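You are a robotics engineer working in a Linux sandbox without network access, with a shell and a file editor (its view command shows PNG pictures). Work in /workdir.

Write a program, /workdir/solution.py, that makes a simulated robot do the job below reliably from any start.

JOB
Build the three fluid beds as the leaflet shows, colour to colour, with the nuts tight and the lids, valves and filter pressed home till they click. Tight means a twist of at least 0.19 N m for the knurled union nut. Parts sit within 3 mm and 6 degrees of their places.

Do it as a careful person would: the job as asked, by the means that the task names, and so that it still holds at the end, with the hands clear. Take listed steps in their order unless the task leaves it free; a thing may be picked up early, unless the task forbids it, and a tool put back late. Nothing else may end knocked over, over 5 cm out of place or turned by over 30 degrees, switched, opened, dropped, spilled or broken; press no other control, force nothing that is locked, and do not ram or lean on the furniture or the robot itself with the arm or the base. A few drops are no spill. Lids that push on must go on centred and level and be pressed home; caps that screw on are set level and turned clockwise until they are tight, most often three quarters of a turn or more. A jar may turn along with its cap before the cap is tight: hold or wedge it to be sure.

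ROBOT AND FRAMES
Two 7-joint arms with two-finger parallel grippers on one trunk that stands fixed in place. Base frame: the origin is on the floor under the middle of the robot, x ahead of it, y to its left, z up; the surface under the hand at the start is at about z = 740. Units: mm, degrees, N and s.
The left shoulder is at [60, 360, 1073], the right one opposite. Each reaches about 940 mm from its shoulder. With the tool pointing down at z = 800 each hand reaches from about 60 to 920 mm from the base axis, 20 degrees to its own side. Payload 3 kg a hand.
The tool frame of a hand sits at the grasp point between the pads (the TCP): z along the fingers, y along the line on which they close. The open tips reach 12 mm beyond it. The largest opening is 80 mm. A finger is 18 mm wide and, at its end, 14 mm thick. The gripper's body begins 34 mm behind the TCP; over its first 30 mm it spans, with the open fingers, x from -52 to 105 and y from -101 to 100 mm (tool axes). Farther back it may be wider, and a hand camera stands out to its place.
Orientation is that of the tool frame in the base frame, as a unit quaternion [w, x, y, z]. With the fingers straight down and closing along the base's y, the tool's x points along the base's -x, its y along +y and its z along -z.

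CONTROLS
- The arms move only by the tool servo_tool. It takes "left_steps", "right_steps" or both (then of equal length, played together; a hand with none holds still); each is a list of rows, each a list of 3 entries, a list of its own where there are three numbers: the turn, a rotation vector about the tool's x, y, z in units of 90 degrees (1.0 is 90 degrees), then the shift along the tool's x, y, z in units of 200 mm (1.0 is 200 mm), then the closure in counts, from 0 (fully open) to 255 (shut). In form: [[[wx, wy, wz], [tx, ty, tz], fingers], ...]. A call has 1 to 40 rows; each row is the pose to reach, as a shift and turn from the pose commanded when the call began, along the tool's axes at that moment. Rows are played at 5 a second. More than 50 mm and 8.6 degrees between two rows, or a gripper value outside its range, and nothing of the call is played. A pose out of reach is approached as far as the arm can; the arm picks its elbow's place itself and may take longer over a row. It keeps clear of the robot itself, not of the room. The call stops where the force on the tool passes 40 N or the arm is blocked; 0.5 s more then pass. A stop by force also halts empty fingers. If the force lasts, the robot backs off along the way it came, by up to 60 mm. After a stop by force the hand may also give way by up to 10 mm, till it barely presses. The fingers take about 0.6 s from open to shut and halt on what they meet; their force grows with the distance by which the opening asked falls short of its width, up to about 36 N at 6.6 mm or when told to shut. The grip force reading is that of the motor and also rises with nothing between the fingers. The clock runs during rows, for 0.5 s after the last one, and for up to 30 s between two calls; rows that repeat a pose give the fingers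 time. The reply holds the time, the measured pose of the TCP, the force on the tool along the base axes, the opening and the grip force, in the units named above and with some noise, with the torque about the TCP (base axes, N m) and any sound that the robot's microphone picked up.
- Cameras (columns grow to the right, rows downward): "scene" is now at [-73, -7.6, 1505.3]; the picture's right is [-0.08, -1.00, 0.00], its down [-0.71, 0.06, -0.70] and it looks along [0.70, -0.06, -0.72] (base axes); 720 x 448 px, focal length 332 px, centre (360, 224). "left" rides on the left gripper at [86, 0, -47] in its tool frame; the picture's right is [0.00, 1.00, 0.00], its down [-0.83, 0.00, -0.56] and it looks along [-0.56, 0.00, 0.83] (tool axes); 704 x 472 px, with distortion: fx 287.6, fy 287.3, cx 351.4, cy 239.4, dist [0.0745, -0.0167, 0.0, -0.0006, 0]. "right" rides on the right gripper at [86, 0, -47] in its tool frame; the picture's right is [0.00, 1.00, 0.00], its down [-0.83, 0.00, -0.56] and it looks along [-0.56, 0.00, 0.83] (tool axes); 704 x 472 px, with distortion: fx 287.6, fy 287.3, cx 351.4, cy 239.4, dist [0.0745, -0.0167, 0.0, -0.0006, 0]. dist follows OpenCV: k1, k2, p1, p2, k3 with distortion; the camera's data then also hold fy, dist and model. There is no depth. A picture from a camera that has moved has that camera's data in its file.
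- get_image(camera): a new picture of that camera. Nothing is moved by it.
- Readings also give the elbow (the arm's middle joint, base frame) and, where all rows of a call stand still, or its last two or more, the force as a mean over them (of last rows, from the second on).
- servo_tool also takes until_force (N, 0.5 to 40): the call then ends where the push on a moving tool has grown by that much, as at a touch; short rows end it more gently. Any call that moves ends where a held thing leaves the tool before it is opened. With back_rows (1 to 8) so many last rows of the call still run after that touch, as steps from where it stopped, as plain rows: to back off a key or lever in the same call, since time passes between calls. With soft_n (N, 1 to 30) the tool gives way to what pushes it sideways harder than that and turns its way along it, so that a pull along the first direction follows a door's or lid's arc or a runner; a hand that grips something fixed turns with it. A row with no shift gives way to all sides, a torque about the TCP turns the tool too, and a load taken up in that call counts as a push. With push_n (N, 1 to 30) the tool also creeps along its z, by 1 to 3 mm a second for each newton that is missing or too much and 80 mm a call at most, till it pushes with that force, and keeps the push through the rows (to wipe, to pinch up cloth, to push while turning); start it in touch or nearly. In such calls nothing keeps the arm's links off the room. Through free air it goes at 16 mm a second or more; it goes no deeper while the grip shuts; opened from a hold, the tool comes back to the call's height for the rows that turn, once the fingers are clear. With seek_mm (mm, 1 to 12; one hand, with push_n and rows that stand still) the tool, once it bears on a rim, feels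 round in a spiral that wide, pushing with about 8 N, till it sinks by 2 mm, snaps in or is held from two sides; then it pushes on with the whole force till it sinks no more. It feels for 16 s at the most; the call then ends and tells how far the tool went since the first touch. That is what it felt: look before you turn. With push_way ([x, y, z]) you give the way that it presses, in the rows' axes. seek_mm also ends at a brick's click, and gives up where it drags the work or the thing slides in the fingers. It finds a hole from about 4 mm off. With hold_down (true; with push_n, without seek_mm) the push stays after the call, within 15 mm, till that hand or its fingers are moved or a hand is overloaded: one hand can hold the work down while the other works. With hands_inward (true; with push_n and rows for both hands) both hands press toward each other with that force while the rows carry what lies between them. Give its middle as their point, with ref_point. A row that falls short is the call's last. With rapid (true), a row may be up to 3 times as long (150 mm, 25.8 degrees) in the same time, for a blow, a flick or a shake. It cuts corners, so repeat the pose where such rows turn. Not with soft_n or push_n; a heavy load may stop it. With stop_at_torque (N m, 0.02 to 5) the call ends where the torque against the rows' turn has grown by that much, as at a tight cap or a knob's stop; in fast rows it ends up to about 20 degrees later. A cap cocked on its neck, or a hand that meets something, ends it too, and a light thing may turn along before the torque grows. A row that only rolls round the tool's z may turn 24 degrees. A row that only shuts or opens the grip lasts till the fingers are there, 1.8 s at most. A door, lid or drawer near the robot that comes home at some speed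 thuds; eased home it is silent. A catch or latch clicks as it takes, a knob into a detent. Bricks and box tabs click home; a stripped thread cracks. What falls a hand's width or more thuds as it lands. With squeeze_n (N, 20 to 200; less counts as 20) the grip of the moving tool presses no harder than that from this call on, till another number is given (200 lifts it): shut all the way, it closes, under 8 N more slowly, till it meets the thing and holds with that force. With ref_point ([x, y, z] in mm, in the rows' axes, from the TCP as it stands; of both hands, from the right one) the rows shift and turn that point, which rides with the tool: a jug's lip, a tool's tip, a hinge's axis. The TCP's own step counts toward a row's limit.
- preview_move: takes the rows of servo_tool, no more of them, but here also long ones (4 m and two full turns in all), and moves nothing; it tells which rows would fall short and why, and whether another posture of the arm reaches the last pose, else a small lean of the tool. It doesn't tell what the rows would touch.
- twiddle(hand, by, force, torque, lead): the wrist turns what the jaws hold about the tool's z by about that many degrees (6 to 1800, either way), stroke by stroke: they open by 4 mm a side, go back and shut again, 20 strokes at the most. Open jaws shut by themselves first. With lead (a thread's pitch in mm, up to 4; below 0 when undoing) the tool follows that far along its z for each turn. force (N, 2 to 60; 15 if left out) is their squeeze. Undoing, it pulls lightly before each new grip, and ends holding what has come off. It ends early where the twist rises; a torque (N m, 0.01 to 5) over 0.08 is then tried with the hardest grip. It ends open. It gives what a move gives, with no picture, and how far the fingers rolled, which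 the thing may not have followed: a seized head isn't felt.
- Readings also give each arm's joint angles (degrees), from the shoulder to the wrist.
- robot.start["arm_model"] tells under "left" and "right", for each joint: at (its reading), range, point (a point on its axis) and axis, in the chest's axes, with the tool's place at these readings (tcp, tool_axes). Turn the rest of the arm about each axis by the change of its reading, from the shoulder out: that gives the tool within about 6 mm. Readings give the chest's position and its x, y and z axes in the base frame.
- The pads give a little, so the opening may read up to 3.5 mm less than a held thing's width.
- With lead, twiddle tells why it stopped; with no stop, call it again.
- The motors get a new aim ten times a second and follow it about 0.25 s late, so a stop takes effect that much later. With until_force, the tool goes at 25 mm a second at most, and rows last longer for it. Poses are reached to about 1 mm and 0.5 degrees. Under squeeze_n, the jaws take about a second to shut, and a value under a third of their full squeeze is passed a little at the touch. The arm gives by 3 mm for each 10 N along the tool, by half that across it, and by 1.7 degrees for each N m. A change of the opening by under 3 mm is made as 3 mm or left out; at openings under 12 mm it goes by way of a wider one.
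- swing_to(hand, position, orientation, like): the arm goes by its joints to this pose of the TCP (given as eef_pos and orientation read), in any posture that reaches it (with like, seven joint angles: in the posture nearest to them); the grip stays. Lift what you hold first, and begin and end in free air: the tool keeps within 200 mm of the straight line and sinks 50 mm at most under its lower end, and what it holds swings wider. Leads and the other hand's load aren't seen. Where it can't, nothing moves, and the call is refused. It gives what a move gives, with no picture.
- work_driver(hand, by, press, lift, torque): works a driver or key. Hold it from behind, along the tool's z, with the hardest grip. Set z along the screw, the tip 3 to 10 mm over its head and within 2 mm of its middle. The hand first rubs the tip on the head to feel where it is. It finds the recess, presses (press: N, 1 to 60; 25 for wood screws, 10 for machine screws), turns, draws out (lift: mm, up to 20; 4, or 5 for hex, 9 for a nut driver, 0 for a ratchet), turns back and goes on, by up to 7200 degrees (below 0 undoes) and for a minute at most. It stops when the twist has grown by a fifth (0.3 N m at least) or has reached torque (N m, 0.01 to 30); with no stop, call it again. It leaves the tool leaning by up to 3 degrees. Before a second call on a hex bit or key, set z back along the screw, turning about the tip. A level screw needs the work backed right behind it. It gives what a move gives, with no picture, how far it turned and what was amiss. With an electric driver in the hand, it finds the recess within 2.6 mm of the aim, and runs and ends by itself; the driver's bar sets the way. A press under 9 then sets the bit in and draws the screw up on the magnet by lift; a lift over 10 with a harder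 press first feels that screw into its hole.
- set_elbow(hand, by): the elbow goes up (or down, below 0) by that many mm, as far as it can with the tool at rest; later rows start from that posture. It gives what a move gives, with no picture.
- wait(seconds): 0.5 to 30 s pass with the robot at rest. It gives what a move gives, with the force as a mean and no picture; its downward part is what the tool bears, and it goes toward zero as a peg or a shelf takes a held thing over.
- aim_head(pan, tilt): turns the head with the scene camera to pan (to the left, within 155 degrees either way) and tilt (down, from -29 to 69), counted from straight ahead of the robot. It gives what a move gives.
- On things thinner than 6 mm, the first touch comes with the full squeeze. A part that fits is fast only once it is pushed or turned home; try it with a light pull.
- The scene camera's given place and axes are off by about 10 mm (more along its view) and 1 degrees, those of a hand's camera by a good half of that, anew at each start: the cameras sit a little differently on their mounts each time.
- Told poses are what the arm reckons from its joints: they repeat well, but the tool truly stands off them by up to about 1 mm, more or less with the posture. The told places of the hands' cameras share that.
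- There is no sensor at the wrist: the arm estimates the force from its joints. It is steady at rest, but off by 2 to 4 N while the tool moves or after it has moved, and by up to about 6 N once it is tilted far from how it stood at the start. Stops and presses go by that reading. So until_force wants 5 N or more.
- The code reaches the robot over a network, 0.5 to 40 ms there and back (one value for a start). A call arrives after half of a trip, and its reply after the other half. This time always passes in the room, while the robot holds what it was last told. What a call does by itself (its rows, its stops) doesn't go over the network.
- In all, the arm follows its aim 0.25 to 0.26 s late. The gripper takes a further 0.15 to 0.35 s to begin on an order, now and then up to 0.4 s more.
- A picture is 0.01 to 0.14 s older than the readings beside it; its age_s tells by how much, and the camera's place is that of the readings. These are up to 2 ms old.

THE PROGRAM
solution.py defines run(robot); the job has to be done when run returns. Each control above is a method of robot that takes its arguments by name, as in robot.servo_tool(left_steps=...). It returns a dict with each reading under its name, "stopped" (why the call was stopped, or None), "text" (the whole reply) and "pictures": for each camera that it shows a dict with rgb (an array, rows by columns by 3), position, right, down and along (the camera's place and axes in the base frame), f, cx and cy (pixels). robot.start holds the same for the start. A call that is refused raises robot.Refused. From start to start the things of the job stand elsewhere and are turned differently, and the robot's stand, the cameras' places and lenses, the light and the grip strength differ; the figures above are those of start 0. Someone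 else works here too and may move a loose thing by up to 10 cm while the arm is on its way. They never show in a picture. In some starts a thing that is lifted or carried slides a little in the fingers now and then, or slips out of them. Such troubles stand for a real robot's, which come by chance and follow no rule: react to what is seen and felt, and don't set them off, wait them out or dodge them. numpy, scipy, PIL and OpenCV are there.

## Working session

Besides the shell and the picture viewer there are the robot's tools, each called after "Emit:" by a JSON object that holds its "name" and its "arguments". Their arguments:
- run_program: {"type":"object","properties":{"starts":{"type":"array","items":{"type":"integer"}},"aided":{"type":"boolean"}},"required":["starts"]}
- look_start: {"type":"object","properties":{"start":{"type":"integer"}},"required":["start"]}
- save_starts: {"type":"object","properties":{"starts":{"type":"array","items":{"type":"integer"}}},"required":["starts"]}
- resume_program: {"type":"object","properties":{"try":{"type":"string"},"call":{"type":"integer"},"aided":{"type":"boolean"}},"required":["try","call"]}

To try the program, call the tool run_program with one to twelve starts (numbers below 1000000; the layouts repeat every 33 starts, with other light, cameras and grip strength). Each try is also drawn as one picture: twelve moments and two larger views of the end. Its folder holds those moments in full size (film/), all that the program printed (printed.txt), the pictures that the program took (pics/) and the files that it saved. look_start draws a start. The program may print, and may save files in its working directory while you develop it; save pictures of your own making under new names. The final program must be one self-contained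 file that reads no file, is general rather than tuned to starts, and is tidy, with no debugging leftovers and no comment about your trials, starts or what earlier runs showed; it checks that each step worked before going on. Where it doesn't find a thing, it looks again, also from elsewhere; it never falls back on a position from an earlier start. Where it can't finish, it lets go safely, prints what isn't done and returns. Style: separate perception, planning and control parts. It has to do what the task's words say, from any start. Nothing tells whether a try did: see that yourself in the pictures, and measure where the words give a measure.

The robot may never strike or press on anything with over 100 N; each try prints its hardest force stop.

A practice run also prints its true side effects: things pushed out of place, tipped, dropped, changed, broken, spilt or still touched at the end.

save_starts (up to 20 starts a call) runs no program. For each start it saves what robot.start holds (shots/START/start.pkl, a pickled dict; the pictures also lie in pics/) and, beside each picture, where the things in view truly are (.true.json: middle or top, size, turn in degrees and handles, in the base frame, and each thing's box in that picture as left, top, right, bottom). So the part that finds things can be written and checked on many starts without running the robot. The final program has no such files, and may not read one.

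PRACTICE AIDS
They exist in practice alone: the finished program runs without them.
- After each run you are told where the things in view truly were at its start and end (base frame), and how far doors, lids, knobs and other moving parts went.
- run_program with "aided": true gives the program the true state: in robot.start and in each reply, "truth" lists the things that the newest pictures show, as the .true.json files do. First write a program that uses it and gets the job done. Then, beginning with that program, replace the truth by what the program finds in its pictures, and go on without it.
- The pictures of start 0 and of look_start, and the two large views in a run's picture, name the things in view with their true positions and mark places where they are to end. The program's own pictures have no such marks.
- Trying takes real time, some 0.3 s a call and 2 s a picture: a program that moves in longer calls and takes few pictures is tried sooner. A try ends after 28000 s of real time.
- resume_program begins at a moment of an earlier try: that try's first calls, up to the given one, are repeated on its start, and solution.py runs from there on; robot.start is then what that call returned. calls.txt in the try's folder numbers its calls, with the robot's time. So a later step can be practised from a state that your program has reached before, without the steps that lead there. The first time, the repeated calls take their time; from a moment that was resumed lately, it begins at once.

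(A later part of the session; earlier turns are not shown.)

```bash
cd /workdir; cat dev/src/f_reach.py; cat dev/t_why.py dev/raw.sh dev/summ.sh
```

```text
# ======================================================================================
# Planning: reach
# ======================================================================================

TOOL_DOWN = np.diag([-1.0, 1.0, -1.0])


def tool_rotation(yaw=0.0, lean=0.0):
    """Fingers down and closing level. A positive lean lowers the camera's side of the hand."""
    return turn(UP, yaw) @ turn([0, 1, 0], -lean) @ TOOL_DOWN


def tool_yaw(rotation):
    return heading(rotation[:, 1]) - 90.0


class Reach:
    """One arm's kinematics."""

    WRIST_BEHIND, WRIST_ASIDE = 207.0, 88.0
    FOREARM_RADIUS, FOREARM_BULGE = 65.0, 78.0
    STRETCH = (300.0, 712.0)
    ROLL = (-192.0, 80.0)

    def __init__(self, start, side):
        model, chest = start["arm_model"][side], np.array(start["chest position"], float)
        self.sign = 1.0 if side == "left" else -1.0
        self.rest = np.array(model["at"], float)
        self.low, self.high = np.array(model["range"], float).T
        self.points, self.axes = np.array(model["point"]) + chest, unit(model["axis"])
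        self.tcp, self.tool = np.array(model["tcp"]) + chest, np.array(model["tool_axes"]).T
        self.shoulder = self.points[0]

    def roll(self, position, yaw):
        """About the last joint's angle at this yaw."""
        return wrap(self.sign * (yaw - heading(position - self.shoulder)) + 45.0) - 45.0

    def yaw(self, position, roll):
        return heading(position - self.shoulder) + self.sign * roll

    def unwound_yaw(self, position, rotation):
        """The yaw, counted so that a steady change of it never passes the last joint's stop."""
        return self.yaw(position, self.roll(position, tool_yaw(rotation)))

    def wrist(self, position, rotation):
        """About where the forearm ends."""
        along = rotation[:, 2]
        arm = position - self.WRIST_BEHIND * along - self.shoulder
        return self.shoulder + arm - self.WRIST_ASIDE * unit(arm - along * (arm @ along))

    def stretch(self, position, rotation):
        return float(np.linalg.norm(self.wrist(position, rotation) - self.shoulder))

    def allows(self, position, rotation, spare=0.0):
        """Whether a pose is in easy reach. Beyond that, the arm has more leeway in folding than in stretching."""
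        return (self.STRETCH[0] + min(spare, 6 * spare) < self.stretch(position, rotation) < self.STRETCH[1] - spare
                and self.ROLL[0] + spare / 2 < self.roll(position, tool_yaw(rotation)) < self.ROLL[1] - spare / 2)

    def between(self, start, end, pace, spin):
        """Poses from `start` on to `end`, at most `pace` mm and `spin` degrees apart."""
        (p0, r0), (p1, r1) = start, end
        yaw0, yaw1 = self.unwound_yaw(p0, r0), self.unwound_yaw(p1, r1)
        lean0 = turn(UP, -yaw0) @ r0
        change = Rotation.from_matrix(turn(UP, -yaw1) @ r1 @ lean0.T).as_rotvec()
        angle = np.hypot(yaw1 - yaw0, np.degrees(np.linalg.norm(change)))
        count = max(1, int(np.ceil(max(np.linalg.norm(p1 - p0) / pace, angle / spin))))
        return [(p0 + (p1 - p0) * s,
                 turn(UP, yaw0 + (yaw1 - yaw0) * s) @ Rotation.from_rotvec(change * s).as_matrix() @ lean0)
                for s in np.arange(1, count + 1) / count]

    def through(self, stops, pace, spin):
        """Poses from the first stop on through all the others."""
        return [pose for leg in zip(stops, stops[1:]) for pose in self.between(*leg, pace, spin)]

    def forward(self, joints):
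        steps = Rotation.from_rotvec(self.axes * np.radians(joints - self.rest)[:, None]).as_matrix()
        rotation, shift = np.eye(3), np.zeros(3)
        points, axes = np.zeros((7, 3)), np.zeros((7, 3))
        for i in range(7):
            points[i], axes[i] = rotation @ self.points[i] + shift, rotation @ self.axes[i]
            rotation = rotation @ steps[i]
            shift = points[i] - rotation @ self.points[i]
        return rotation @ self.tcp + shift, rotation @ self.tool, points, axes

    def _step(self, joints, position, rotation):
        """The least motion of the joints toward a pose, the Jacobian, and how far off the pose is."""
        tcp, tool, points, axes = self.forward(joints)
        error = np.r_[position - tcp, 200 * Rotation.from_matrix(rotation @ tool.T).as_rotvec()]
        jacobian = np.vstack([np.cross(axes, tcp - points).T, 200 * axes.T])
        step = np.degrees(jacobian.T @ np.linalg.solve(jacobian @ jacobian.T + 100 * np.eye(6), error))
        return step, jacobian, np.linalg.norm(error)

    def track(self, joints, poses):
        """The joints' angles while the arm follows these poses."""
        angles = []
        for pose in poses:
            joints = joints + self._step(joints, *pose)[0]
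            angles.append(joints)
        return np.array(angles)

    def forearm(self, joints):
        """Points along the middle of the forearm, which bulges to its inner side."""
        _, _, points, axes = self.forward(joints)
        along, aside, _ = grid_points([0, 0.1, 0.25, 0.5, 1], [0, 0.5, 1], [0]).T[..., None]
        return points[5] + along * (points[3] - points[5]) - aside * self.sign * self.FOREARM_BULGE * axes[5]

    def margin(self, joints):
        """How far the joints are from the nearest stop."""
        return np.minimum(joints - self.low, self.high - joints).min(-1)

    def has_drifted(self, joints):
        """Whether the elbow or the wrist has strayed far from the best posture."""
        position, rotation, points, _ = self.forward(joints)
        best = self.posture(position, rotation)[0]
        return np.linalg.norm(points[3] - self.forward(best)[2][3]) > 90 or abs(joints[4] - best[4]) > 60

    def posture(self, position, rotation):
        """Joint angles for a pose, elbow high and far from the stops, and the least margin left."""
        joints = np.array([-self.sign * heading(position - self.shoulder), 30, 0, 100, 0, 45,
                           self.roll(position, tool_yaw(rotation))])
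        for remaining in range(70, 0, -1):
            step, jacobian, error = self._step(joints, position, rotation)
            if remaining > 5:
                wish = 30 * (np.exp((self.low - joints) / 20) - np.exp((joints - self.high) / 20))
                wish[[2, 4]] -= 0.1 * joints[[2, 4]]
                free = np.linalg.svd(jacobian)[2][-1]
                step += free * np.clip(free @ wish, -6, 6)
            joints += step * min(1.0, 15 / max(np.abs(step).max(), 1e-9))
        return joints, (self.margin(joints) if error < 2 else -90.0)


from t_plan import *
from collections import Counter
def why(P,part):
    print(part,part.centre,'tilt',part.tilt,'head',S.heading(part.axis),'frame',P.bench.frames['left'].origin)
    e=S.resting_elevation(part)
    for side in RE:
        for l in sorted(set(S.AWKWARD_LEANS)|{-7,-22,-38}):
            G=P.grasps(part,side,[l],0); m=P.bench.manifold(side)
            tall=[b for b in m.bodies+P.bench.loose if b.top>m.table+45]
            if G: print(side,l,[(round(S.wrap(S.tool_yaw(g.rotation))),round(S.lean_for(g.held,e)[1]),int(P.comfortable(side,g.position,g.rotation)),round(S.clearance(RE[side].wrist(g.position,g.rotation)[None],tall,250)),round(RE[side].posture(g.position,g.rotation)[1]),round(S.clearance(RE[side].forearm(RE[side].posture(g.position,g.rotation)[0]),P.bench.solids(side),250))) for g in G[:12]])
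if __name__=='__main__':
  for a in sys.argv[1:]:
    run,xy=a.split(':'); B=first_bench(S,run); P=S.Planner(B,RE); xy=eval(xy)
    why(P,min(B.loose,key=lambda p:S.flat_distance(p.centre,xy)))
#!/bin/bash
# raw.sh RUN from to : log lines with joints
awk -v a=$2 -v b=$3 '$1>=a && $1<=b' /workdir/runs/$1/log.txt | grep -v " comb " | sed 's/  */ /g; s/\[ /[/g; s/ \]/]/g; s/ Mz [^ ]*//; s/stopped in //; s/the force on the tool changed by as much as was asked.*/touch/; s/; the commanded pose.*//; s/^ //' | cut -d' ' -f1,3- | cut -c1-${W:-170}
#!/bin/bash
# summ.sh 021 : troubles, stops, sounds per run
for d in /workdir/runs/$1_start*; do echo "== $(basename $d) $(tail -1 $d/printed.txt) | $(grep CKPT $d/log.txt | tail -1 | tr -s ' ') | aside $(grep -c put_down\  $d/log.txt) tamp $(grep -c ' tamp ' $d/log.txt) strokes $(grep -c twist $d/log.txt)"
grep -E "TROUBLE|REFUSED|Error|passed its limit|blocked|left the tool|heard: [^s]|out of reach" $d/log.txt | sed 's/ q \[[^]]*\]//; s/  */ /g; s/(the readings.*one//; s/stopped in //' | cut -c1-${2:-150} | head -${3:-14}; done
```

```bash
cd /workdir; dev/summ.sh 033 200 30 | sed -n '/033_start18/,/033_start19/p;/033_start40/,$p' | cut -c1-220; ls runs/033_start18 | grep -v '^v[0-9]' | head -30
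```

```text
== 033_start18 real 673 cpu 171 |  86 126 CKPT 1 0 | aside 0 tamp 0 strokes 0
 82 121 . servo l 19 [627.7 182.7 830.9] F [-1.5 1.4 1.9] Mz -0.08 w 36.4 STOP row 19 (left hand): the held thing left the tool; the commanded pose is now the measured one
 83 122 TROUBLE the left arm was stopped: row 19 (left hand): the held thing left the tool; the commanded pose is now the measured one
 97 152 TROUBLE the disc had to be pushed along
 111 194 TROUBLE no hand can get at the disc
 118 224 TROUBLE no hand can get at the disc
 125 253 TROUBLE no hand can get at the disc
 132 282 TROUBLE no hand can get at the disc
 139 311 TROUBLE no hand can get at the disc
 146 340 TROUBLE no hand can get at the disc
 153 370 TROUBLE no hand can get at the disc
 160 400 TROUBLE no hand can get at the disc
 167 430 TROUBLE no hand can get at the disc
 174 462 TROUBLE no hand can get at the disc
 181 492 TROUBLE no hand can get at the disc
== 033_start19 real 2653 cpu 420 | 1267 2082 CKPT 19 3 | aside 0 tamp 0 strokes 195
== 033_start40 real 1742 cpu 518 |  314 521 CKPT 9 0 | aside 0 tamp 0 strokes 0
 267 452 TROUBLE the green tube has slid in the fingers
 340 563 TROUBLE the nut is not in its seat
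 346 570 TROUBLE the nut is not in its seat
 391 712 . servo r 22 [227.3 228.3 908.1] F [ 0.1 -0.3 0.4] Mz -0.04 w 80.1 right hand out of reach, approached as far as the arm can: row 21 (row 21: the arm would meet the other arm; short by 8.0 mm
 394 718 TROUBLE the right arm was stopped: out of reach
 395 722 . servo r 23 [233.2 251.3 899.1] F [0.7 1.7 2.1] Mz -0.07 w 80.1 right hand out of reach, approached as far as the arm can: row 19 (row 19: the arm would meet the other arm; short by 13.0 mm 
 398 729 TROUBLE the right arm was stopped: out of reach
 399 733 . servo r 11 [265.7 313.4 905.5] F [-0.3 1.2 1.6] Mz 0.0 w 80.1 right hand out of reach, approached as far as the arm can: row 8 (row 8: the arm would meet the other arm; short by 11.0 mm and
 401 736 . servo r 6 [393.7 311. 969.5] F [0.7 1.6 0.6] Mz -0.04 w 80.1 right hand out of reach, approached as far as the arm can: row 5 (row 5: the arm is stretched; short by 33.0 mm and 0.0 degrees)
 402 738 TROUBLE the right arm was stopped: out of reach
 405 746 TROUBLE the nut is no longer where it was
 417 767 TROUBLE the nut is no longer where it was
 438 832 TROUBLE the nut is no longer where it was
 440 836 TROUBLE the nut is no longer where it was
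 461 882 TROUBLE the nut is no longer where it was
 466 890 TROUBLE the nut is no longer where it was
 498 983 TROUBLE the nut is no longer where it was
 510 1005 TROUBLE the nut is no longer where it was
calls.txt
ck86.pkl
film
film.png
log.txt
pics
printed.txt
solution.py
```

```bash
cd /workdir; cat dev/t_plan.py dev/load.py; cat dev/src/zz_debug.py
```

```text
from load import *
S=source()
start=pickle.load(open('../shots/0/start.pkl','rb')); RE={s:S.Reach(start,s) for s in('left','right')}
def lean(R): return round(np.degrees(np.arcsin(-R[2,0])))
ST={}
def back(s):
    p=ST[s][1][0] if s in ST else np.array([400,390*RE[s].sign,1330.])
    free=np.clip(S.at_height(p,max(p[2],970)),[460,-380,0],[600,380,1060]); ST[s]=(RE[s].posture(free,S.TOOL_DOWN)[0],(free,S.TOOL_DOWN))
def use(s):
    for o in list(ST):
        if o!=s: del ST[o]
    if s not in ST or RE[s].has_drifted(ST[s][0]): back(s)
def straight(s,*poses):
    q,a=ST[s]; ST[s]=(RE[s].track(q,RE[s].through([a,*poses],10,3)+[poses[-1]]*2)[-1],poses[-1])
def route(P,s,goal,opening,held,log):
    for k in range(2):
        t=time.time(); r=P.route(s,*ST[s],goal,opening,held)
        if r: straight(s,*r); return r
        log.append(f'NOWAY({s[0]} {ST[s][1][0]} l{lean(ST[s][1][1])}->{goal[0]} l{lean(goal[1])} {held} {time.time()-t:.0f}s)'); back(s)
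    raise S.Trouble('no way')
def reach(P,part,g,log):
    use(g.side); o=P.overlook(g.side,part.centre,190,S.tool_yaw(g.rotation),-20)
    route(P,g.side,o,80,None,log)
    route(P,g.side,(S.at_height(g.position,max(part.top+32,g.position[2]+45)),g.rotation),g.opening,None,log)
    straight(g.side,(g.position,g.rotation),(g.position+[0,0,30],g.rotation))
def aside(P,B,part,log,depth=0):
    g=None if P.is_burdened(part) else P.moving_grasp(part,RE)
    if g is None:
        b=P.blocker(part)
        if b is None or depth>2:
            log.append(f'!!CANNOT {part} {part.centre} shove={P.shove(part) is not None}'); part.centre=S.at_height(P.free_spots('left')[0],part.centre[2]); return
        log.append('blk'); aside(P,B,b,log,depth+1); return
    reach(P,part,g,log)
    B.loose.remove(part); e=min(S.resting_elevations(part),key=lambda e:max(S.lean_for(g.held,e)[1],S.SLANT_LIMIT[part.kind])); spot,yaw=P.resting_place(g.held,e,g.side); p,R=S.resting_pose(g.held,spot,yaw,e)
    route(P,g.side,(p+[0,0,22],R),g.width,g.held,log)
    q=g.held.carried(p,R).resting_on(spot[2]); B.loose.append(q); log.append(f'[{part.kind} {part.centre[0]:.0f},{part.centre[1]:.0f} {g.side[0]} l{lean(g.rotation)} w{g.width:.0f}]')
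    straight(g.side,(S.at_height(p,max(q.top+22,p[2]+15)),R))
def plan_all(B,log):
    P=S.Planner(B,RE); ST.clear()
    for seat in B.open_seats():
        if seat.kind=='tube' and not any(f.kind=='tube' for f in B.fitted):
            while (h:=P.hemmed_in()): log.append('hem'); aside(P,B,h,log)
        if seat.kind=='lid' and not any(f.kind=='lid' for f in B.fitted):
            for nut in [f for f in B.fitted if f.kind=='nut']:
                while (st:=P.nut_strokes(nut)).first-st.last<8: log.append('nb'); aside(P,B,P.nut_blocker(nut),log)
                log.append(f'N{st.side[0]}{st.lean}:{st.first-st.last:.0f}'); use(st.side)
                p,R=st.pose(st.middle); hi=S.at_height(p,S.CLEAR_HEIGHT); route(P,st.side,(hi,S.tool_rotation(st.middle,25)),68,None,log); ST[st.side]=(RE[st.side].posture(hi,R)[0],(hi,R))
        for k in range(6):
            part=P.next_for(seat)
            g=part.name==seat.name and not P.is_burdened(part) and P.fitting_grasp(part,seat,RE)
            if g: break
            aside(P,B,part,log)
        reach(P,part,g,log); B.loose.remove(part); y=P.fitting_yaw(g.held,seat,g.side)
        p,R=S.holding_pose(g.held,B.frames[g.side].to_base(S.at_height(seat.centre,S.HEIGHTS[seat.kind][1]+23)),y)
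        r=route(P,g.side,(p,R),g.width,g.held,log)
        B.fitted.append(seat); log.append(f'{seat.kind[0]}{g.side[0]}'+str(len(r))+(f'(y{g.position[1]:.0f})' if RE[g.side].sign*g.position[1]<-150 else ''))
        use(g.side); route(P,g.side,P.overlook(g.side,B.frames[g.side].to_base(seat.centre),150,-25*RE[g.side].sign,0 if seat.kind in('disc','ring') else 18),g.width+10,None,log)
if __name__=='__main__':
  for run in sys.argv[1:]:
    B=first_bench(S,run); log=[]; t0=time.time()
    try: plan_all(B,log)
    except S.Trouble as e: log.append('!!! '+str(e))
    print(run,round(time.time()-t0),' '.join(log),flush=True)
import pickle, glob, sys, time, numpy as np, cv2
np.set_printoptions(precision=2,suppress=True,linewidth=170)
def source(skip=('zz',)):
    g={'__name__':'sol'}
    import types; m=types.ModuleType('sol'); sys.modules['sol']=m
    for f in open('/workdir/dev/order.txt').read().split():
        exec(compile(open(f'/workdir/dev/src/{f}.py').read(),f'/workdir/dev/src/{f}.py','exec'),m.__dict__)
    return m
def rec(n):
    return pickle.load(open(glob.glob(f'/workdir/runs/01[2-4]_start{n}/rec.pkl')[0],'rb'))
def views(S,R):
    cal={r['side']:r for r in R if r['tag']=='calib'}
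    V=[S.View(r['pic'],cal[r['side']]['mount'],r['tool']) for r in R if r['tag'] in('cal','survey')]
    fr=S.Frame((cal['left']['frame'][0]+cal['right']['frame'][0])/2,(cal['left']['frame'][1]+cal['right']['frame'][1])/2)
    T={}
    for r in R:
        for t in r.get('truth') or []: T[(t['name'],tuple(np.round(np.array(t['centre'])/4)))]=t
    return V,fr,list(T.values())
def crop(S,v,bodies,at=None,half=45,out=300,screens=()):
    at=bodies[0].centre if at is None else at
    c=v.project(at); r=half*288/np.linalg.norm(at-v.place)*1.1; k=out/2/r
    A=np.array([[k,0,out/2-k*c[0]],[0,k,out/2-k*c[1]]]); im=cv2.warpAffine(v.rgb,A,(out,out),flags=cv2.INTER_CUBIC)
    for b in bodies:
        P=b.outline(v.place,3)[0]; P=P[S.unhidden(v,P,list(screens))] if screens else P
        for p in v.project(P)@A[:,:2].T+A[:,2]: cv2.circle(im,(int(round(p[0])),int(round(p[1]))),0,(0,255,255),-1)
    return im[::-1,::-1]
def sheet(ims,cols):
    ims=list(ims)+[ims[0]*0]*(-len(ims)%cols)
    cv2.imwrite('/tmp/m.png',np.vstack([np.hstack(ims[i:i+cols]) for i in range(0,len(ims),cols)])[...,::-1])
def rich(S,x,memo=None):
    memo={} if memo is None else memo
    if isinstance(x,dict) and '__c' in x:
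        if id(x) not in memo: o=memo[id(x)]=object.__new__(getattr(S,x['__c'])); o.__dict__.update({k:rich(S,v,memo) for k,v in x.items() if k!='__c'})
        return memo[id(x)]
    if isinstance(x,dict): return {k:rich(S,v,memo) for k,v in x.items()}
    if isinstance(x,list): return [rich(S,v,memo) for v in x]
    return x
def shots(S,pat,*tags):
    for f in sorted(glob.glob(f'/workdir/runs/{pat}/v*.pkl')):
        r=rich(S,pickle.load(open(f,'rb')))
        if tags and r['tag'] not in tags: continue
        r['pic']['rgb']=cv2.imdecode(r['pic']['rgb'],1); r['view']=S.View(r['pic'],r['mount'],r['tool']); r['file']=f[14:]
        yield r
NAME={'disc':'porous disc','ring':'sealing ring','tube':'powder tube','nut':'knurled union nut','lid':'dust lid','valve':'needle valve','filter':'air filter'}
def true_of(r,b):
    c=[t for t in r['truth'] if t['name']==NAME[b.kind]]
    return min(c,key=lambda t:np.linalg.norm(b.centre-t['centre'])) if c else None
def first_bench(S,run):
    """Bench from a run's first recorded pictures after the survey (or rebuilt from its survey)."""
    fs=sorted(glob.glob(f'/workdir/runs/{run}/ck*.pkl'),key=lambda f:int(f.split('ck')[-1][:-4]))
    B=rich(S,pickle.load(open(fs[0],'rb')))['bench']; r=next(shots(S,run,'take'))
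    B.loose,B.fitted,B.lost=r["loose"],[],[]; B.clutter.carve([]); B.wall=B.clutter.wall(B.manifold().frame); return B
def last_bench(S,run,upto=99999):
    fs=sorted(glob.glob(f'/workdir/runs/{run}/ck*.pkl'),key=lambda f:int(f.split('ck')[-1][:-4])); fs=[f for f in fs if int(f.split('ck')[-1][:-4])<=upto]
    B=rich(S,pickle.load(open(fs[-1],'rb')))['bench']; f=[f for f in sorted(glob.glob(f'/workdir/runs/{run}/v*.pkl')) if int(f[-8:-4])<=upto][-1]; r=rich(S,pickle.load(open(f,'rb')))
    B.loose,B.fitted,B.lost=r['loose'],r['fitted'],[]; B.clutter.carve([])
    start=pickle.load(open('/workdir/shots/0/start.pkl','rb')); RE={s:S.Reach(start,s) for s in('left','right')}
    return B,S.Planner(B,RE),RE
def survey_of(S,run):
    R=list(shots(S,run,'survey')); st=rich(S,pickle.load(open(sorted(glob.glob(f'/workdir/runs/{run}/ck*.pkl'))[0],'rb')))
    for r in R: r['view'].remount(st['arms'][r['side']]['mount'])
    T={(t['name'],tuple(np.round(np.array(t['centre'])/6))):t for r in R for t in r['truth'] if t['name'] in NAME.values()}
    return [r['view'] for r in R],st['bench'],list(T.values())


# ---- dev only: logging, records, checkpoints
import pickle as _pk, time as _tm, traceback as _tb, copy as _cp
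np.set_printoptions(precision=1, suppress=True, linewidth=200)
_NAME={'disc':'porous disc','ring':'sealing ring','tube':'powder tube','nut':'knurled union nut','lid':'dust lid','valve':'needle valve','filter':'air filter'}
class _D: n=0; log=None; truth=[]; recs=[]; depth=0; job=None; clock=0; tag=''; t0=_tm.time(); troubles=0; subject=None; strokes=0
def _L(*a): print(f'{_D.n:4d} {_D.clock:6.0f}',' '*_D.depth,*a,file=_D.log,flush=True)
class _Rob:
    def __init__(s,r): s.r=r; s.start=r.start; s.Refused=r.Refused
    def __getattr__(s,name):
        def f(**kw):
            _D.n+=1
            if _tm.time()-_D.t0>_CAP*60: raise SystemError('time cap')
            try: out=getattr(s.r,name)(**kw)
            except s.r.Refused as e: _L('REFUSED',name,e); raise
            _D.clock=out.get('clock',_D.clock)
            if name=='get_image': _D.truth=out.get('truth') or []; _D.pic=out['pictures'][kw['camera']]
            else:
                sd='left' if 'left_steps' in kw else 'right' if 'right_steps' in kw else kw.get('hand')
                if sd:
                    ex=[l for l in out['text'].split('\n') if 'heard' in l or 'reach' in l]
                    _L('  .',name[:5],sd[0],len(kw.get(sd+'_steps',[])),*[k[:7] for k in kw if k in('until_force','stop_at_torque')],np.array(out[sd+'_eef_pos']),'F',np.array(out[sd+'_contact_force']),'Mz',out[sd+'_moment'][2],'w',out[sd+'_width'],'q',np.array(out[sd+'_joint angles']).round().astype(int),'STOP '+out['stopped'] if out['stopped'] else '',*[e[-150:] for e in ex])
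            return out
        return f
def _true(b):
    c=[t for t in _D.truth if t['name']==_NAME[b.kind]]
    if not c: return ''
    t=min(c,key=lambda t:np.linalg.norm(b.centre-t['centre'])); return f"true {t['centre']} tilt {t.get('tilt')} err {b.centre-t['centre']}"
def _show(x): return f'{x} {x.centre} t{x.tilt:.0f} h{heading(x.axis):.0f}' if isinstance(x,Body) else str(x) if isinstance(x,(str,np.ndarray,float,int)) else ''
def _wrap(cls,name,after=None):
    f=getattr(cls,name)
    def g(self,*a,**k):
        _L(name,*map(_show,a)); _D.depth+=1; old=_D.tag
        _D.tag=name
        if name in('inspect','take'): _D.subject=a[0]
        try:
            r=f(self,*a,**k)
            if after: after(self,r,*a)
            return r
        except Trouble as e:
            if not getattr(e,'seen',0):
                _L('TROUBLE',e); e.seen=1; _D.troubles+=1
                if _D.troubles>_MAXT: raise SystemError('too many troubles')
            raise
        finally: _D.depth-=1; _D.tag=old
    setattr(cls,name,g)
def _state(j): return dict(n=_D.n,bench=j.bench,tight=j.tight,side=j.arm.side,arms={s:{k:v for k,v in a.__dict__.items() if k!='robot'} for s,a in j.arms.items()})
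def _ckpt(j,*a):
    f=j.bench.clutter.field; j.bench.clutter.field=None
    _pk.dump(_plain(_state(j)),open(f'ck{_D.n}.pkl','wb')); j.bench.clutter.field=f; _L('CKPT',len(j.bench.fitted),len(j.tight))
def _plain(x,memo=None):
    memo={} if memo is None else memo
    if isinstance(x,(Body,Frame,Block,Bench,Clutter,Map,Reach)):
        if id(x) not in memo: memo[id(x)]={'__c':type(x).__name__,**{k:_plain(v,memo) for k,v in x.__dict__.items()}}
        return memo[id(x)]
    if isinstance(x,dict): return {k:_plain(v,memo) for k,v in x.items()}
    if isinstance(x,list): return [_plain(v,memo) for v in x]
    return x
def _rich(x,memo=None):
    memo={} if memo is None else memo
    if isinstance(x,dict) and '__c' in x:
        if id(x) not in memo: o=memo[id(x)]=object.__new__(globals()[x['__c']]); o.__dict__.update({k:_rich(v,memo) for k,v in x.items() if k!='__c'})
        return memo[id(x)]
    if isinstance(x,dict): return {k:_rich(v,memo) for k,v in x.items()}
    if isinstance(x,list): return [_rich(v,memo) for v in x]
    return x
_look=Arm.look
def _look2(self):
    v=_look(self); j=_D.job; b=j.bench
    r=_plain(dict(n=_D.n,tag=_D.tag,side=self.side,pic={**_D.pic,'rgb':cv2.imencode('.png',v.rgb)[1]},mount=self.mount,tool=v.tool,truth=_D.truth,held=j.held,subject=_D.subject,frame=b and b.frames[self.side],fitted=b and b.fitted,loose=b and b.loose))
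    _pk.dump(r,open(f'v{_D.n:04d}.pkl','wb')); _L('  look',_D.tag); return v
Arm.look=_look2
for _n in 'survey find_missing look_round push untangle take put_down set_aside fit insert check tighten tamp'.split():
    if hasattr(Job,_n): _wrap(Job,_n)
_wrap(Job,'persist',_ckpt)
_wrap(Job,'grip',lambda j,r,p,g:_L('held',_show(j.held),g.side,'yaw',round(tool_yaw(g.rotation)),'lean',round(np.degrees(np.arcsin(-g.rotation[2,0]))),'open',round(g.opening)))
_wrap(Job,'line_up',lambda j,r,s:_L('lined aim',j.held.carried(*r[:2]).centre,'nominal',j.bench.frames[j.arm.side].to_base(s.centre),'depth %.1f'%r[2]))
_fh=find_held
def find_held(v,h,pose):
    r,slid=_fh(v,h,pose); _L('inhand',h,h.centre,'->',*((r.centre,'swing %.1f'%angle_between(h.axis,r.axis),'tilt %.1f'%r.carried(*pose).tilt,'SLID'*int(slid),_true(r.carried(*pose))) if r is not h else ('NONE',_true(h.carried(*pose))))); return r,slid
_wrap(Job,'inspect',lambda j,r,b:_L('seen',_show(r[0]),'rise %.1f'%r[1],_true(r[0])))
_tw=Arm.twist
def _tw2(self,arc,ax,lim):
    r=_tw(self,arc,ax,lim); _D.strokes+=1; t=''
    if _PEEK and _D.strokes%_PEEK==0:
        self.robot.get_image(camera=self.side); c=[t for t in _D.truth if t['name']==_NAME['nut'] and flat_distance(t['centre'],ax)<20]
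        t=c and (c[0]['centre'],c[0]['yaw'],c[0]['tilt'])
    _L('twist %.2f'%r,t); return r
Arm.twist=_tw2
_wrap(Bench,'measure',lambda b,r,p,*a:_L('->',_show(p),_true(p)))
_route=Planner.route
def _route2(self,*a):
    t=_tm.process_time(); r=_route(self,*a)
    if r is None:
        b=self.bench; _pk.dump(_plain(dict(args=list(a),loose=b.loose,fitted=b.fitted)),open(f'noway{_D.n}.pkl','wb')); _L('NOWAY %.0f s'%(_tm.process_time()-t))
    return r
Planner.route=_route2
_run=run; _init=Job.__init__
def _init2(self,robot): _D.job=self; _init(self,robot)
Job.__init__=_init2
def run(robot):
    _D.log=open('log.txt','w'); t0=_tm.time(); c0=_tm.process_time(); rob=_Rob(robot)
    try:
        if _RESUME:
            st=_rich(_pk.load(open(_RESUME,'rb'))); _D.n=st['n']
            def init(j,robot):
                _D.job=j; j.robot=robot; j.arms={}
                for s,d in st['arms'].items(): a=j.arms[s]=object.__new__(Arm); a.__dict__.update(d); a.robot=robot; a.joints=getattr(a,'joints',a.reach.posture(*a.pose)[0])
                j.arm=j.arms[st['side']]; j.held=None; j.bench=st['bench']; j.tight=st['tight']; j.bench.lost=getattr(j.bench,'lost',[]); j.bench.clutter.carve([]); j.bench.wall=j.bench.clutter.wall(j.bench.manifold().frame)
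                j.planner=Planner(j.bench,{s:a.reach for s,a in j.arms.items()})
            Job.__init__=init; Job.survey=lambda j:None
        if _UNTIL:
            bs=Job.build_step; ks=list(HEIGHTS)
            def step(j,kind):
                if ks.index(kind)>ks.index(_UNTIL): raise SystemError('until')
                bs(j,kind)
            Job.build_step=step
        _run(rob)
    except Exception: _L(_tb.format_exc()); print(_tb.format_exc()[-500:])
    finally: print('real',round(_tm.time()-t0),'cpu',round(_tm.process_time()-c0))
```

```bash
cd /workdir; W=200 dev/raw.sh 033_start18 70 112
```

```text
70 look take
70 measure disc [806. 426.6 745.] t0 h-31 left
70 -> disc [805.7 426.3 745.2] t0 h0 true [806.0, 425.0, 745.0] tilt 0 err [-0.3 1.3 0.2]
71 . servo l 2 [791.8 376.1 859.9] F [0.4 -0.5 0.] w 56.0 q [-9 46 15 83 -39 53 -79] 
72 . servo l 15 [805.5 428.5 802.6] F [0.4 -0.1 1.8] w 56.0 q [-13 56 11 72 -12 52 -14] 
73 look take
73 measure disc [805.7 426.3 745.2] t0 h0 left
73 -> disc [805.8 426.6 745.2] t0 h0 true [806.0, 425.0, 745.0] tilt 0 err [-0.2 1.6 0.2]
73 grip disc [805.8 426.6 745.2] t0 h0 
74 . servo l 3 [805.5 427.9 802.5] F [0.6 -0.2 1.7] w 56.0 q [-13 57 11 72 -12 53 -14] 
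75 . servo l 3 [806.2 426.8 802.3] F [0.1 -0.4 1.5] w 56.0 q [-13 57 11 72 -12 53 -15] 
76 . servo l 10 until_f [805.4 426. 757.4] F [-1.1 0.4 0.1] w 56.0 q [-12 62 10 70 -12 50 -15] 
77 . servo l 3 [806.5 427.2 757.5] F [-0.7 0.5 -0.4] w 56.0 q [-12 62 10 69 -12 50 -14] 
78 . servo l 3 [805.4 426.8 758.2] F [-0.7 -0.1 0.5] w 56.0 q [-12 61 10 70 -12 49 -14] 
79 . servo l 3 [805.5 426.8 758.2] F [-0.5 -0.4 0.6] w 56.0 q [-12 62 10 70 -12 50 -15] 
80 . servo l 2 [806.3 426.7 757.3] F [0.1 -0.7 -0.4] w 43.3 q [-12 62 10 69 -12 50 -15] 
81 . servo l 3 until_f [806.2 426.5 787.7] F [-1.2 0.3 0.3] w 43.3 q [-12 58 11 71 -12 52 -15] 
81 held disc [0.4 -0. 12.1] t180 h-0 left yaw -15 lean 0 open 57
81 insert disc [0. 95. 8.] t0 h0
81 line_up disc [0. 95. 8.] t0 h0
82 . servo l 19 [627.7 182.7 830.9] F [-1.5 1.4 1.9] w 36.4 q [7 29 11 117 -9 35 24] STOP row 19 (left hand): the held thing left the tool
83 . servo l 5 [627.6 182.7 830.9] F [-1.3 1.3 1.9] w 0.0 q [7 29 11 117 -9 35 24] 
83 TROUBLE the left arm was stopped: row 19 (left hand): the held thing left the tool
83 find_missing
83 check disc [0. 95. 8.] t0 h0
83 inspect disc [0. 95. 8.] t0 h0
84 . servo l 7 [651.6 170.4 867.5] F [-1.2 -0.5 2.1] w 0.0 q [3 29 16 111 -12 41 0] 
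85 . servo l 2 [651.6 169.9 867.3] F [-0.7 -0.5 2.7] w 80.0 q [3 29 16 111 -12 41 0] 
86 look inspect
86 seen disc [626.9 181.3 775.] t1 h162 rise -1.1 true [627.0, 180.0, 776.0] tilt 0 err [-0.1 1.3 -1.]
86 fit disc [0. 95. 8.] t0 h0
86 CKPT 1 0
86 persist disc [0. 0. 8.] t0 h0
86 find_missing
86 fit disc [0. 0. 8.] t0 h0
86 set_aside disc [927.3 380.9 745.2] t0 h-115
86 look_round [927.3 380.9 745.2]
87 . servo l 24 [881.8 381.7 1035.6] F [-0.5 -1. 1.8] w 80.0 q [-23 49 35 64 -30 55 -169] 
88 look look_round
89 . servo l 33 [877.1 404.4 924.5] F [0.7 -0.8 3.2] w 80.0 q [-11 56 13 57 -6 57 -27] 
90 look look_round
91 . servo l 5 [872.7 391. 924.8] F [-1.7 -2. 2.5] w 80.0 q [-8 53 9 62 -5 53 -11] 
92 look look_round
92 measure disc [927.3 380.9 745.2] t0 h-115 left
92 -> disc [926.9 380.8 745.2] t0 h0 true [927.0, 379.0, 745.0] tilt 0 err [-0.1 1.8 0.2]
92 untangle 
92 push disc [926.9 380.8 745.2] t0 h0 left [904.9 342.8 758.1] [[-0.7 0.5 0.6]
93 . servo l 2 [872.7 391. 924.8] F [-1.7 -1.9 2.5] w 8.0 q [-8 53 9 62 -5 53 -11] 
94 . servo l 8 [904.9 343.4 787.8] F [2. -2.1 3.] w 8.0 q [-20 73 31 66 -5 14 -44] 
95 . servo l 11 until_f [905. 342.7 763.3] F [0. -1.8 4.5] w 8.0 q [-19 77 31 62 -5 14 -45] STOP row 11 (left hand): touch
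96 . servo l 3 until_f [905.4 343.2 762.] F [-0.7 -3. 9.4] w 8.0 q [-19 77 30 62 -5 15 -44] 
97 . servo l 4 [904.2 341.5 797.2] F [1. -1.6 1.3] w 8.0 q [-20 72 31 67 -5 14 -43] 
97 TROUBLE the disc had to be pushed along
97 find_missing
97 look_round [927.3 381.2 745.2]
98 . servo l 40 [881.8 381.9 1035.7] F [0. -0.9 1.8] w 8.0 q [-24 50 38 63 -33 56 -168] 
99 . servo l 2 [881.8 381.9 1035.9] F [0. -0.7 1.8] w 79.7 q [-24 50 38 63 -33 56 -168] 
100 look look_round
101 . servo l 33 [877.5 404.3 924.7] F [-0.2 -0.6 1.5] w 79.7 q [-13 57 16 56 -9 58 -26] 
102 look look_round
103 . servo l 5 [873.5 391.1 924.8] F [-0.7 -1.4 1.8] w 79.7 q [-10 54 12 61 -9 54 -9] 
104 look look_round
104 fit disc [0. 0. 8.] t0 h0
104 set_aside disc [926.5 380.8 745.5] t1 h24
104 look_round [926.5 380.8 745.5]
105 . servo l 26 [828.7 380.7 980.3] F [0.1 0.7 0.6] w 79.7 q [-20 52 33 59 -27 76 -160] 
106 . servo l 9 [881.8 381.1 1035.6] F [1. -0.7 -1.1] w 79.7 q [-24 50 38 63 -33 56 -168] 
107 look look_round
108 . servo l 33 [876.4 404. 924.4] F [0.3 -1.6 1.9] w 79.7 q [-13 57 16 57 -8 57 -26] 
109 look look_round
110 . servo l 5 [872.2 390.5 925.2] F [1.5 -0.1 2.2] w 79.7 q [-10 54 12 62 -8 53 -10] 
111 look look_round
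111 measure disc [926.5 380.8 745.5] t1 h24 left
111 -> disc [926.9 380.8 745.2] t0 h0 true [927.0, 379.0, 745.0] tilt 0 err [-0.1 1.8 0.2]
111 untangle 
111 TROUBLE no hand can get at the disc
111 find_missing
111 fit disc [0. 0. 8.] t0 h0
111 set_aside disc [926.9 380.8 745.2] t0 h0
111 look_round [926.9 380.8 745.2]
112 . servo l 26 [827.4 381.2 980.7] F [0.8 -1.8 -0.5] w 79.7 q [-20 52 33 60 -26 75 -160] 
```

```bash
cd /workdir; ls runs/033_start18/pics | sed -n '20,60p' | tr '\n' ' '; cd dev; sed -i 's/S.resting_elevation(part)/S.resting_elevations(part)[0]/' t_why.py; timeout 300 python t_why.py 033_start18:927,379; cat t_pics.py
```

```text
028_right.png 031_right.json 031_right.png 033_right.json 033_right.png 035_right.json 035_right.png 038_right.json 038_right.png 040_right.json 040_right.png 042_right.json 042_right.png 053_left.json 053_left.png 056_left.json 056_left.png 058_left.json 058_left.png 060_left.json 060_left.png 063_left.json 063_left.png 065_left.json 065_left.png 068_left.json 068_left.png 070_left.json 070_left.png 072_left.json 072_left.png 075_left.json 075_left.png 077_left.json 077_left.png 079_left.json 079_left.png 082_left.json 082_left.png 085_left.json 085_left.png disc [927.33 380.92 745.17] tilt 0.347278965690179 head -114.53220034473975 frame [627.01  86.31 768.17]
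# t_pics.py RUN:call:x,y,z[:half] ... -> /tmp/m.png crops with believed loose parts drawn
from load import *
S=source(); ims=[]
for a in sys.argv[1:]:
    run,n,at,*h=a.split(':')
    fs=sorted(glob.glob(f'/workdir/runs/{run}/v*.pkl')); i=[k for k,f in enumerate(fs) if int(f[-8:-4])>=int(n)][0]
    r=rich(S,pickle.load(open(fs[i],'rb'))); r['pic']['rgb']=cv2.imdecode(r['pic']['rgb'],1); v=S.View(r['pic'],r['mount'],r['tool'])
    at=np.array(at.split(','),float); near=[b for b in r['loose'] or [] if np.linalg.norm(b.centre-at)<90]
    im=crop(S,v,near,at,float(h[0]) if h else 60,330).copy(); cv2.putText(im,f"{run[4:]} {r['n']}",(3,14),0,.5,(255,255,255)); ims.append(im)
    print(run,r['n'],r['tag'],'believed',[(str(b),b.centre.round(),round(b.tilt)) for b in near],'true',[(t['name'][-5:],t['centre'],t['tilt']) for t in r['truth'] if np.linalg.norm(t['centre']-at)<70])
sheet(ims,4)
```

```bash
cd /workdir/dev; rm -f /tmp/m.png; timeout 200 python t_pics.py 033_start18:88:927,379,745:150 033_start18:90:927,379,745:150 033_start18:92:927,379,745:150 033_start18:92:927,379,745:60
```

```text
033_start18 88 look_round believed [('disc', array([927., 381., 745.]), 0)] true [(' disc', [927.0, 379.0, 745.0], 0)]
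033_start18 90 look_round believed [('disc', array([927., 381., 745.]), 0)] true [(' disc', [927.0, 379.0, 745.0], 0)]
033_start18 92 look_round believed [('disc', array([927., 381., 745.]), 0)] true [(' disc', [927.0, 379.0, 745.0], 0)]
033_start18 92 look_round believed [('disc', array([927., 381., 745.]), 0)] true [(' disc', [927.0, 379.0, 745.0], 0)]
```

View /tmp/m.png

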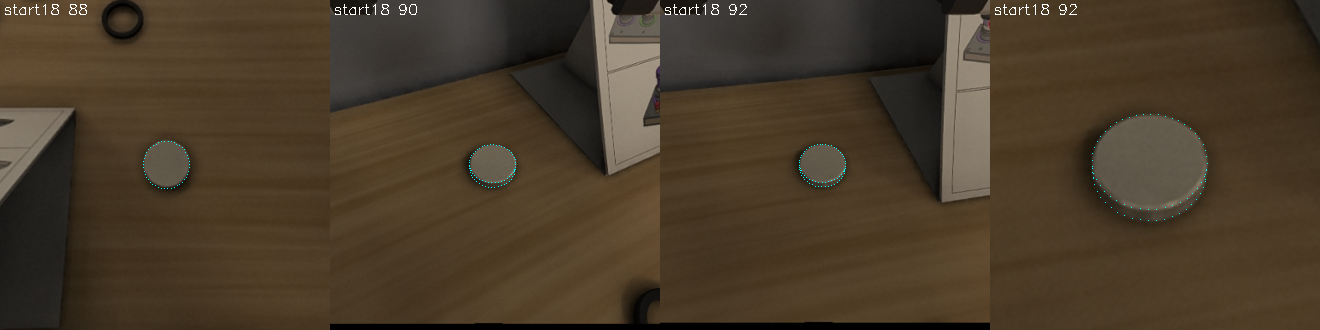

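```bash
cd /workdir/dev; sed -n '/^class Clutter/,/^class Bench/p' src/e_parts.py | head -110; sed -n '/^class Bench/,$p' src/e_parts.py
```

```text
class Clutter:
    """All else on the table, such as the leaflet: the space through which no view sees bare wood."""

    CELL, LEVELS = 4.0, np.arange(0.0, 290.0, 12.0)

    def __init__(self, views, low, high, table, known):
        self.patch, self.table = Map(low, high, self.CELL), table
        self.ground = self.patch.points + table * UP
        free = self._empty(views, self.ground).astype(np.uint8)
        top = cv2.fillConvexPoly(np.zeros_like(free), cv2.convexHull(cv2.findNonZero(free)), 1)
        self.to_edge = distance_transform_edt(np.pad(top, 1))[1:-1, 1:-1] * self.CELL
        unknown = np.min([solid.distance(self.ground) for solid in known], 0) > 8
        self.heights = ((free == 0) & unknown & (self.to_edge > 40)) * self.LEVELS[-1]
        self.carve(views)

    @staticmethod
    def _empty(views, points):
        for view in views:
            if "bare" not in view.cache:
                wood = cv2.erode((likeness(view, "wood") > 0.4) * view.clear, np.ones((7, 7)))
                view.cache["bare"] = cv2.dilate(wood, np.ones((5, 5))) > 0
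        return np.any([view.lookup(view.cache["bare"], view.project(points)) & (points[..., 2] < view.place[2] - 40)
                       for view in views], 0)

    def carve(self, views, parts=()):
        """Takes away what these views show to be empty, and what has turned out to be these parts."""
        for part in parts:
            self.heights[part.distance(self.ground) < 8] = 0
        self.heights *= binary_opening(self.heights > 0, np.ones((2, 2)))
        for height in self.LEVELS[:-1]:
            taller = self.heights > height
            self.heights[taller] = np.where(self._empty(views, self.ground[taller] + height * UP),
                                            height, self.heights[taller])
        cells = [cv2.distanceTransform((self.heights < height).astype(np.uint8), cv2.DIST_L2, 5)
                 for height in self.LEVELS[1:]]
        self.field = np.clip(np.stack(cells, -1) - 1, 0, 100) * self.CELL

    def distance(self, points):
        above = np.maximum(points[..., 2:] - self.table - self.LEVELS[1:], 0)
        return np.hypot(self.field[self.patch.index(points)], above).min(-1)

    def surrounds(self, place):
        """Whether a place lies on something large, as the leaflet's pictures of the parts do."""
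        return np.mean(self.heights[self.patch.index(circle(place, 45, 24)[0])] > 0) > 0.6

    def wall(self, frame):
        """The wall that runs a little beyond the table's left edge."""
        edge = frame.from_base(self.ground[self.to_edge > 0])[:, 1].max()
        return Block(Frame(at_height(frame.origin, 2500), frame.yaw), (-2000, 2000), (edge + 32, edge + 1000))


class Finder:
    """Looks for loose parts in a few views, among the things that are known to be on the bench."""

    def __init__(self, bench, views, side, known):
        self.bench, self.views, self.known = bench, views, list(known)
        self.manifold, self.floor_at = bench.manifold(side), partial(bench.floor_at, side=side)

    def screens(self, place):
        return [self.manifold] + [part for part in self.known if flat_distance(part.centre, place) < 110]

    def top_at(self, points):
        top = self.floor_at(points)
        for body in self.manifold.bodies + self.known:
            over = np.linalg.norm((points - body.centre)[..., :2], axis=-1) < body.radius - 3
            top = np.maximum(top, over * body.top)
        return top

    def resting_heights(self, body, shifts, propped):
        """Heights at which a part may rest, for each shift of it."""
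        if propped:
            points = body.rim_points() + shifts[:, None]
            on_top = body.centre[2] + (self.top_at(points) - points[..., 2]).max(1)
            return [on_top, np.maximum(on_top - 8, self.manifold.table + body.extent(-UP))]
        on_floor = self.floor_at(body.centre + shifts) + body.extent(-UP)
        return [on_floor] + [on_floor - STUB_LENGTH] * (body.kind in ("valve", "filter") and body.tilt == 0)

    def examine(self, kind, colour, spot, propped):
        """The pose of a part that best explains a spot of colour, and its merit."""
        screens = self.screens(spot)
        point = at_height(spot, (self.top_at if propped else self.floor_at)(spot) + 8)
        views = best_views(self.views, point, screens, slanting=kind == "tube")
        if all(np.linalg.norm(view.place - point) > 430 for view in views):
            return None, 0.0
        steps = np.linspace(-1, 1, 15) * (28 if kind == "tube" or propped else 14)
        shifts, nudges = grid_points(steps, steps, [0]), grid_points(range(-4, 5), range(-4, 5), [0])
        guesses = []
        for axis in resting_axes(kind, propped):
            body = Body(kind, point - key_offset(kind) * axis, axis, colour)
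            for heights in self.resting_heights(body, shifts, propped):
                centres = at_height(body.centre, 0) + shifts + heights[:, None] * UP
                middle = at_height(body.centre, heights.max())
                best = centres[mean_match(views, replace(body, centre=middle), screens, centres - middle).argmax()]
                match = mean_match(views, replace(body, centre=best), screens, nudges)
                guesses.append((match.max(), replace(body, centre=best + nudges[match.argmax()])))
        guesses.sort(key=lambda guess: -guess[0])
        best = max((refine(views, body, screens) for _, body in guesses[:10 if propped else 2]), key=merit_of)
        return refine(views, best[0], screens) if propped else best

    def is_taken(self, kind, place, propped):
        """Whether something else is known to be at this place. A ring can hold a small part."""
        if self.bench.clutter.surrounds(place):
            return True
        if propped:
            fitted = [replace(body, centre=self.manifold.frame.to_base(body.centre)) for body in self.bench.fitted]
            return any(flat_distance(place, other.centre) < 9 for other in self.known + fitted if other.kind == kind)
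        return any(flat_distance(place, other.centre) < 0.8 * other.radius + 8
                   for other in self.known + self.manifold.bodies
                   if other.kind == kind or "ring" not in (kind, other.kind) or other.radius > 23)

class Bench:
    """What is known of the table. Each arm has its own frame for the manifold, since each errs in its own way."""

    EXTENT = np.array([[-380.0, -660.0, 0.0], [400.0, 580.0, 0.0]])

    def __init__(self, frames, seats, views):
        self.frames, self.seats = frames, seats
        self.fitted, self.loose, self.lost = [], [], []
        manifold = self.manifold()
        self.low, self.high = manifold.frame.origin + self.EXTENT
        self.rack = find_rack(views, manifold)
        self.clutter = Clutter(views, self.low, self.high, manifold.table, self.blocks())
        self.wall = self.clutter.wall(manifold.frame)
        self.search(views)

    def manifold(self, side=None):
        frames = [self.frames[side]] if side else list(self.frames.values())
        frame = Frame(np.mean([f.origin for f in frames], 0), float(np.mean([f.yaw for f in frames])))
        return Manifold(frame, self.fitted)

    def blocks(self, side=None):
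        return [self.manifold(side).plate] + ([self.rack] if self.rack else [])

    def solids(self, side=None, but=None):
        loose = [part for part in self.loose if part is not but]
        return self.blocks(side) + self.manifold(side).bodies + [self.clutter, self.wall] + loose

    def floor_at(self, points, side=None):
        floor = np.full(np.shape(points)[:-1], self.manifold(side).table)
        for block in self.blocks(side):
            floor = np.where(block.beyond(points) < 0, block.frame.origin[2], floor)
        return floor

    def open_seats(self):
        return [seat for seat in self.seats if not any(
            body.kind == seat.kind and flat_distance(body.centre, seat.centre) < 1 for body in self.fitted)]

    def missing(self):
        return Counter(seat.name for seat in self.seats) - Counter(body.name for body in self.fitted + self.loose)

    def lose(self, part):
        """Gives up what was believed about a part, but for the place at which to look for it."""
        self.loose = [other for other in self.loose if other is not part]
        self.lost.append(part)

    def unfit(self, body):
        """Counts a part as lost that was taken to be in its seat."""
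        self.fitted.remove(body)
        self.lose(replace(body, centre=self.manifold().frame.to_base(body.centre)))

    def search(self, views, side=None, propped=False):
        """Gives up the parts that are no longer in their places, and looks for all that are missing."""
        for part in self.loose:
            if self.is_gone(part, views[-1], self.manifold(side)):
                self.lose(part)
        if self.missing():
            self.loose = Finder(self, views, side, self.loose).find(self.missing(), propped)
            self.clutter.carve([], self.loose)

    def is_gone(self, part, view, manifold):
        if np.linalg.norm(part.centre - view.place) > 380 or not view.sees(part.centre):
            return False
        screens = [manifold] + [other for other in self.loose if other is not part]
        match, share = colour_match(view, part, screens, grid_points([-2, 0, 2], [-2, 0, 2], [0]))
        return share > 0.6 and match.max() < 0.12

    def measure(self, part, views, side):
        """Brings a part's pose up to date from close views; raises Trouble if it isn't there."""
        self.search(views[-1:], side)
        if part in self.loose:
            finder = Finder(self, views, side, [other for other in self.loose if other is not part])
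            screens, shifts = finder.screens(part.centre), grid_points(range(-10, 11), range(-10, 11), [0])
            moved = replace(part, centre=part.centre + shifts[mean_match(views, part, screens, shifts).argmax()])
            guesses = part, moved, at_rest(moved, views[-1].place, finder.floor_at(moved.centre))
            better, merit = max((refine(views, guess, screens) for guess in guesses), key=merit_of)
            if merit < 0.72 and len(views) > 1:
                other = finder.examine(part.kind, part.colour, part.centre + key_offset(part.kind) * part.axis, True)
                better, merit = other if merit_of(other) > max(merit, FAIR_MERIT) + 0.08 else (better, merit)
            if merit > 0.36:
                better = settled(better, views[-1].place, finder.floor_at(better.centre))
                part.centre, part.axis = better.centre, better.axis
                return
            self.lose(part)
        raise Trouble(f"the {part} is no longer where it was")
```

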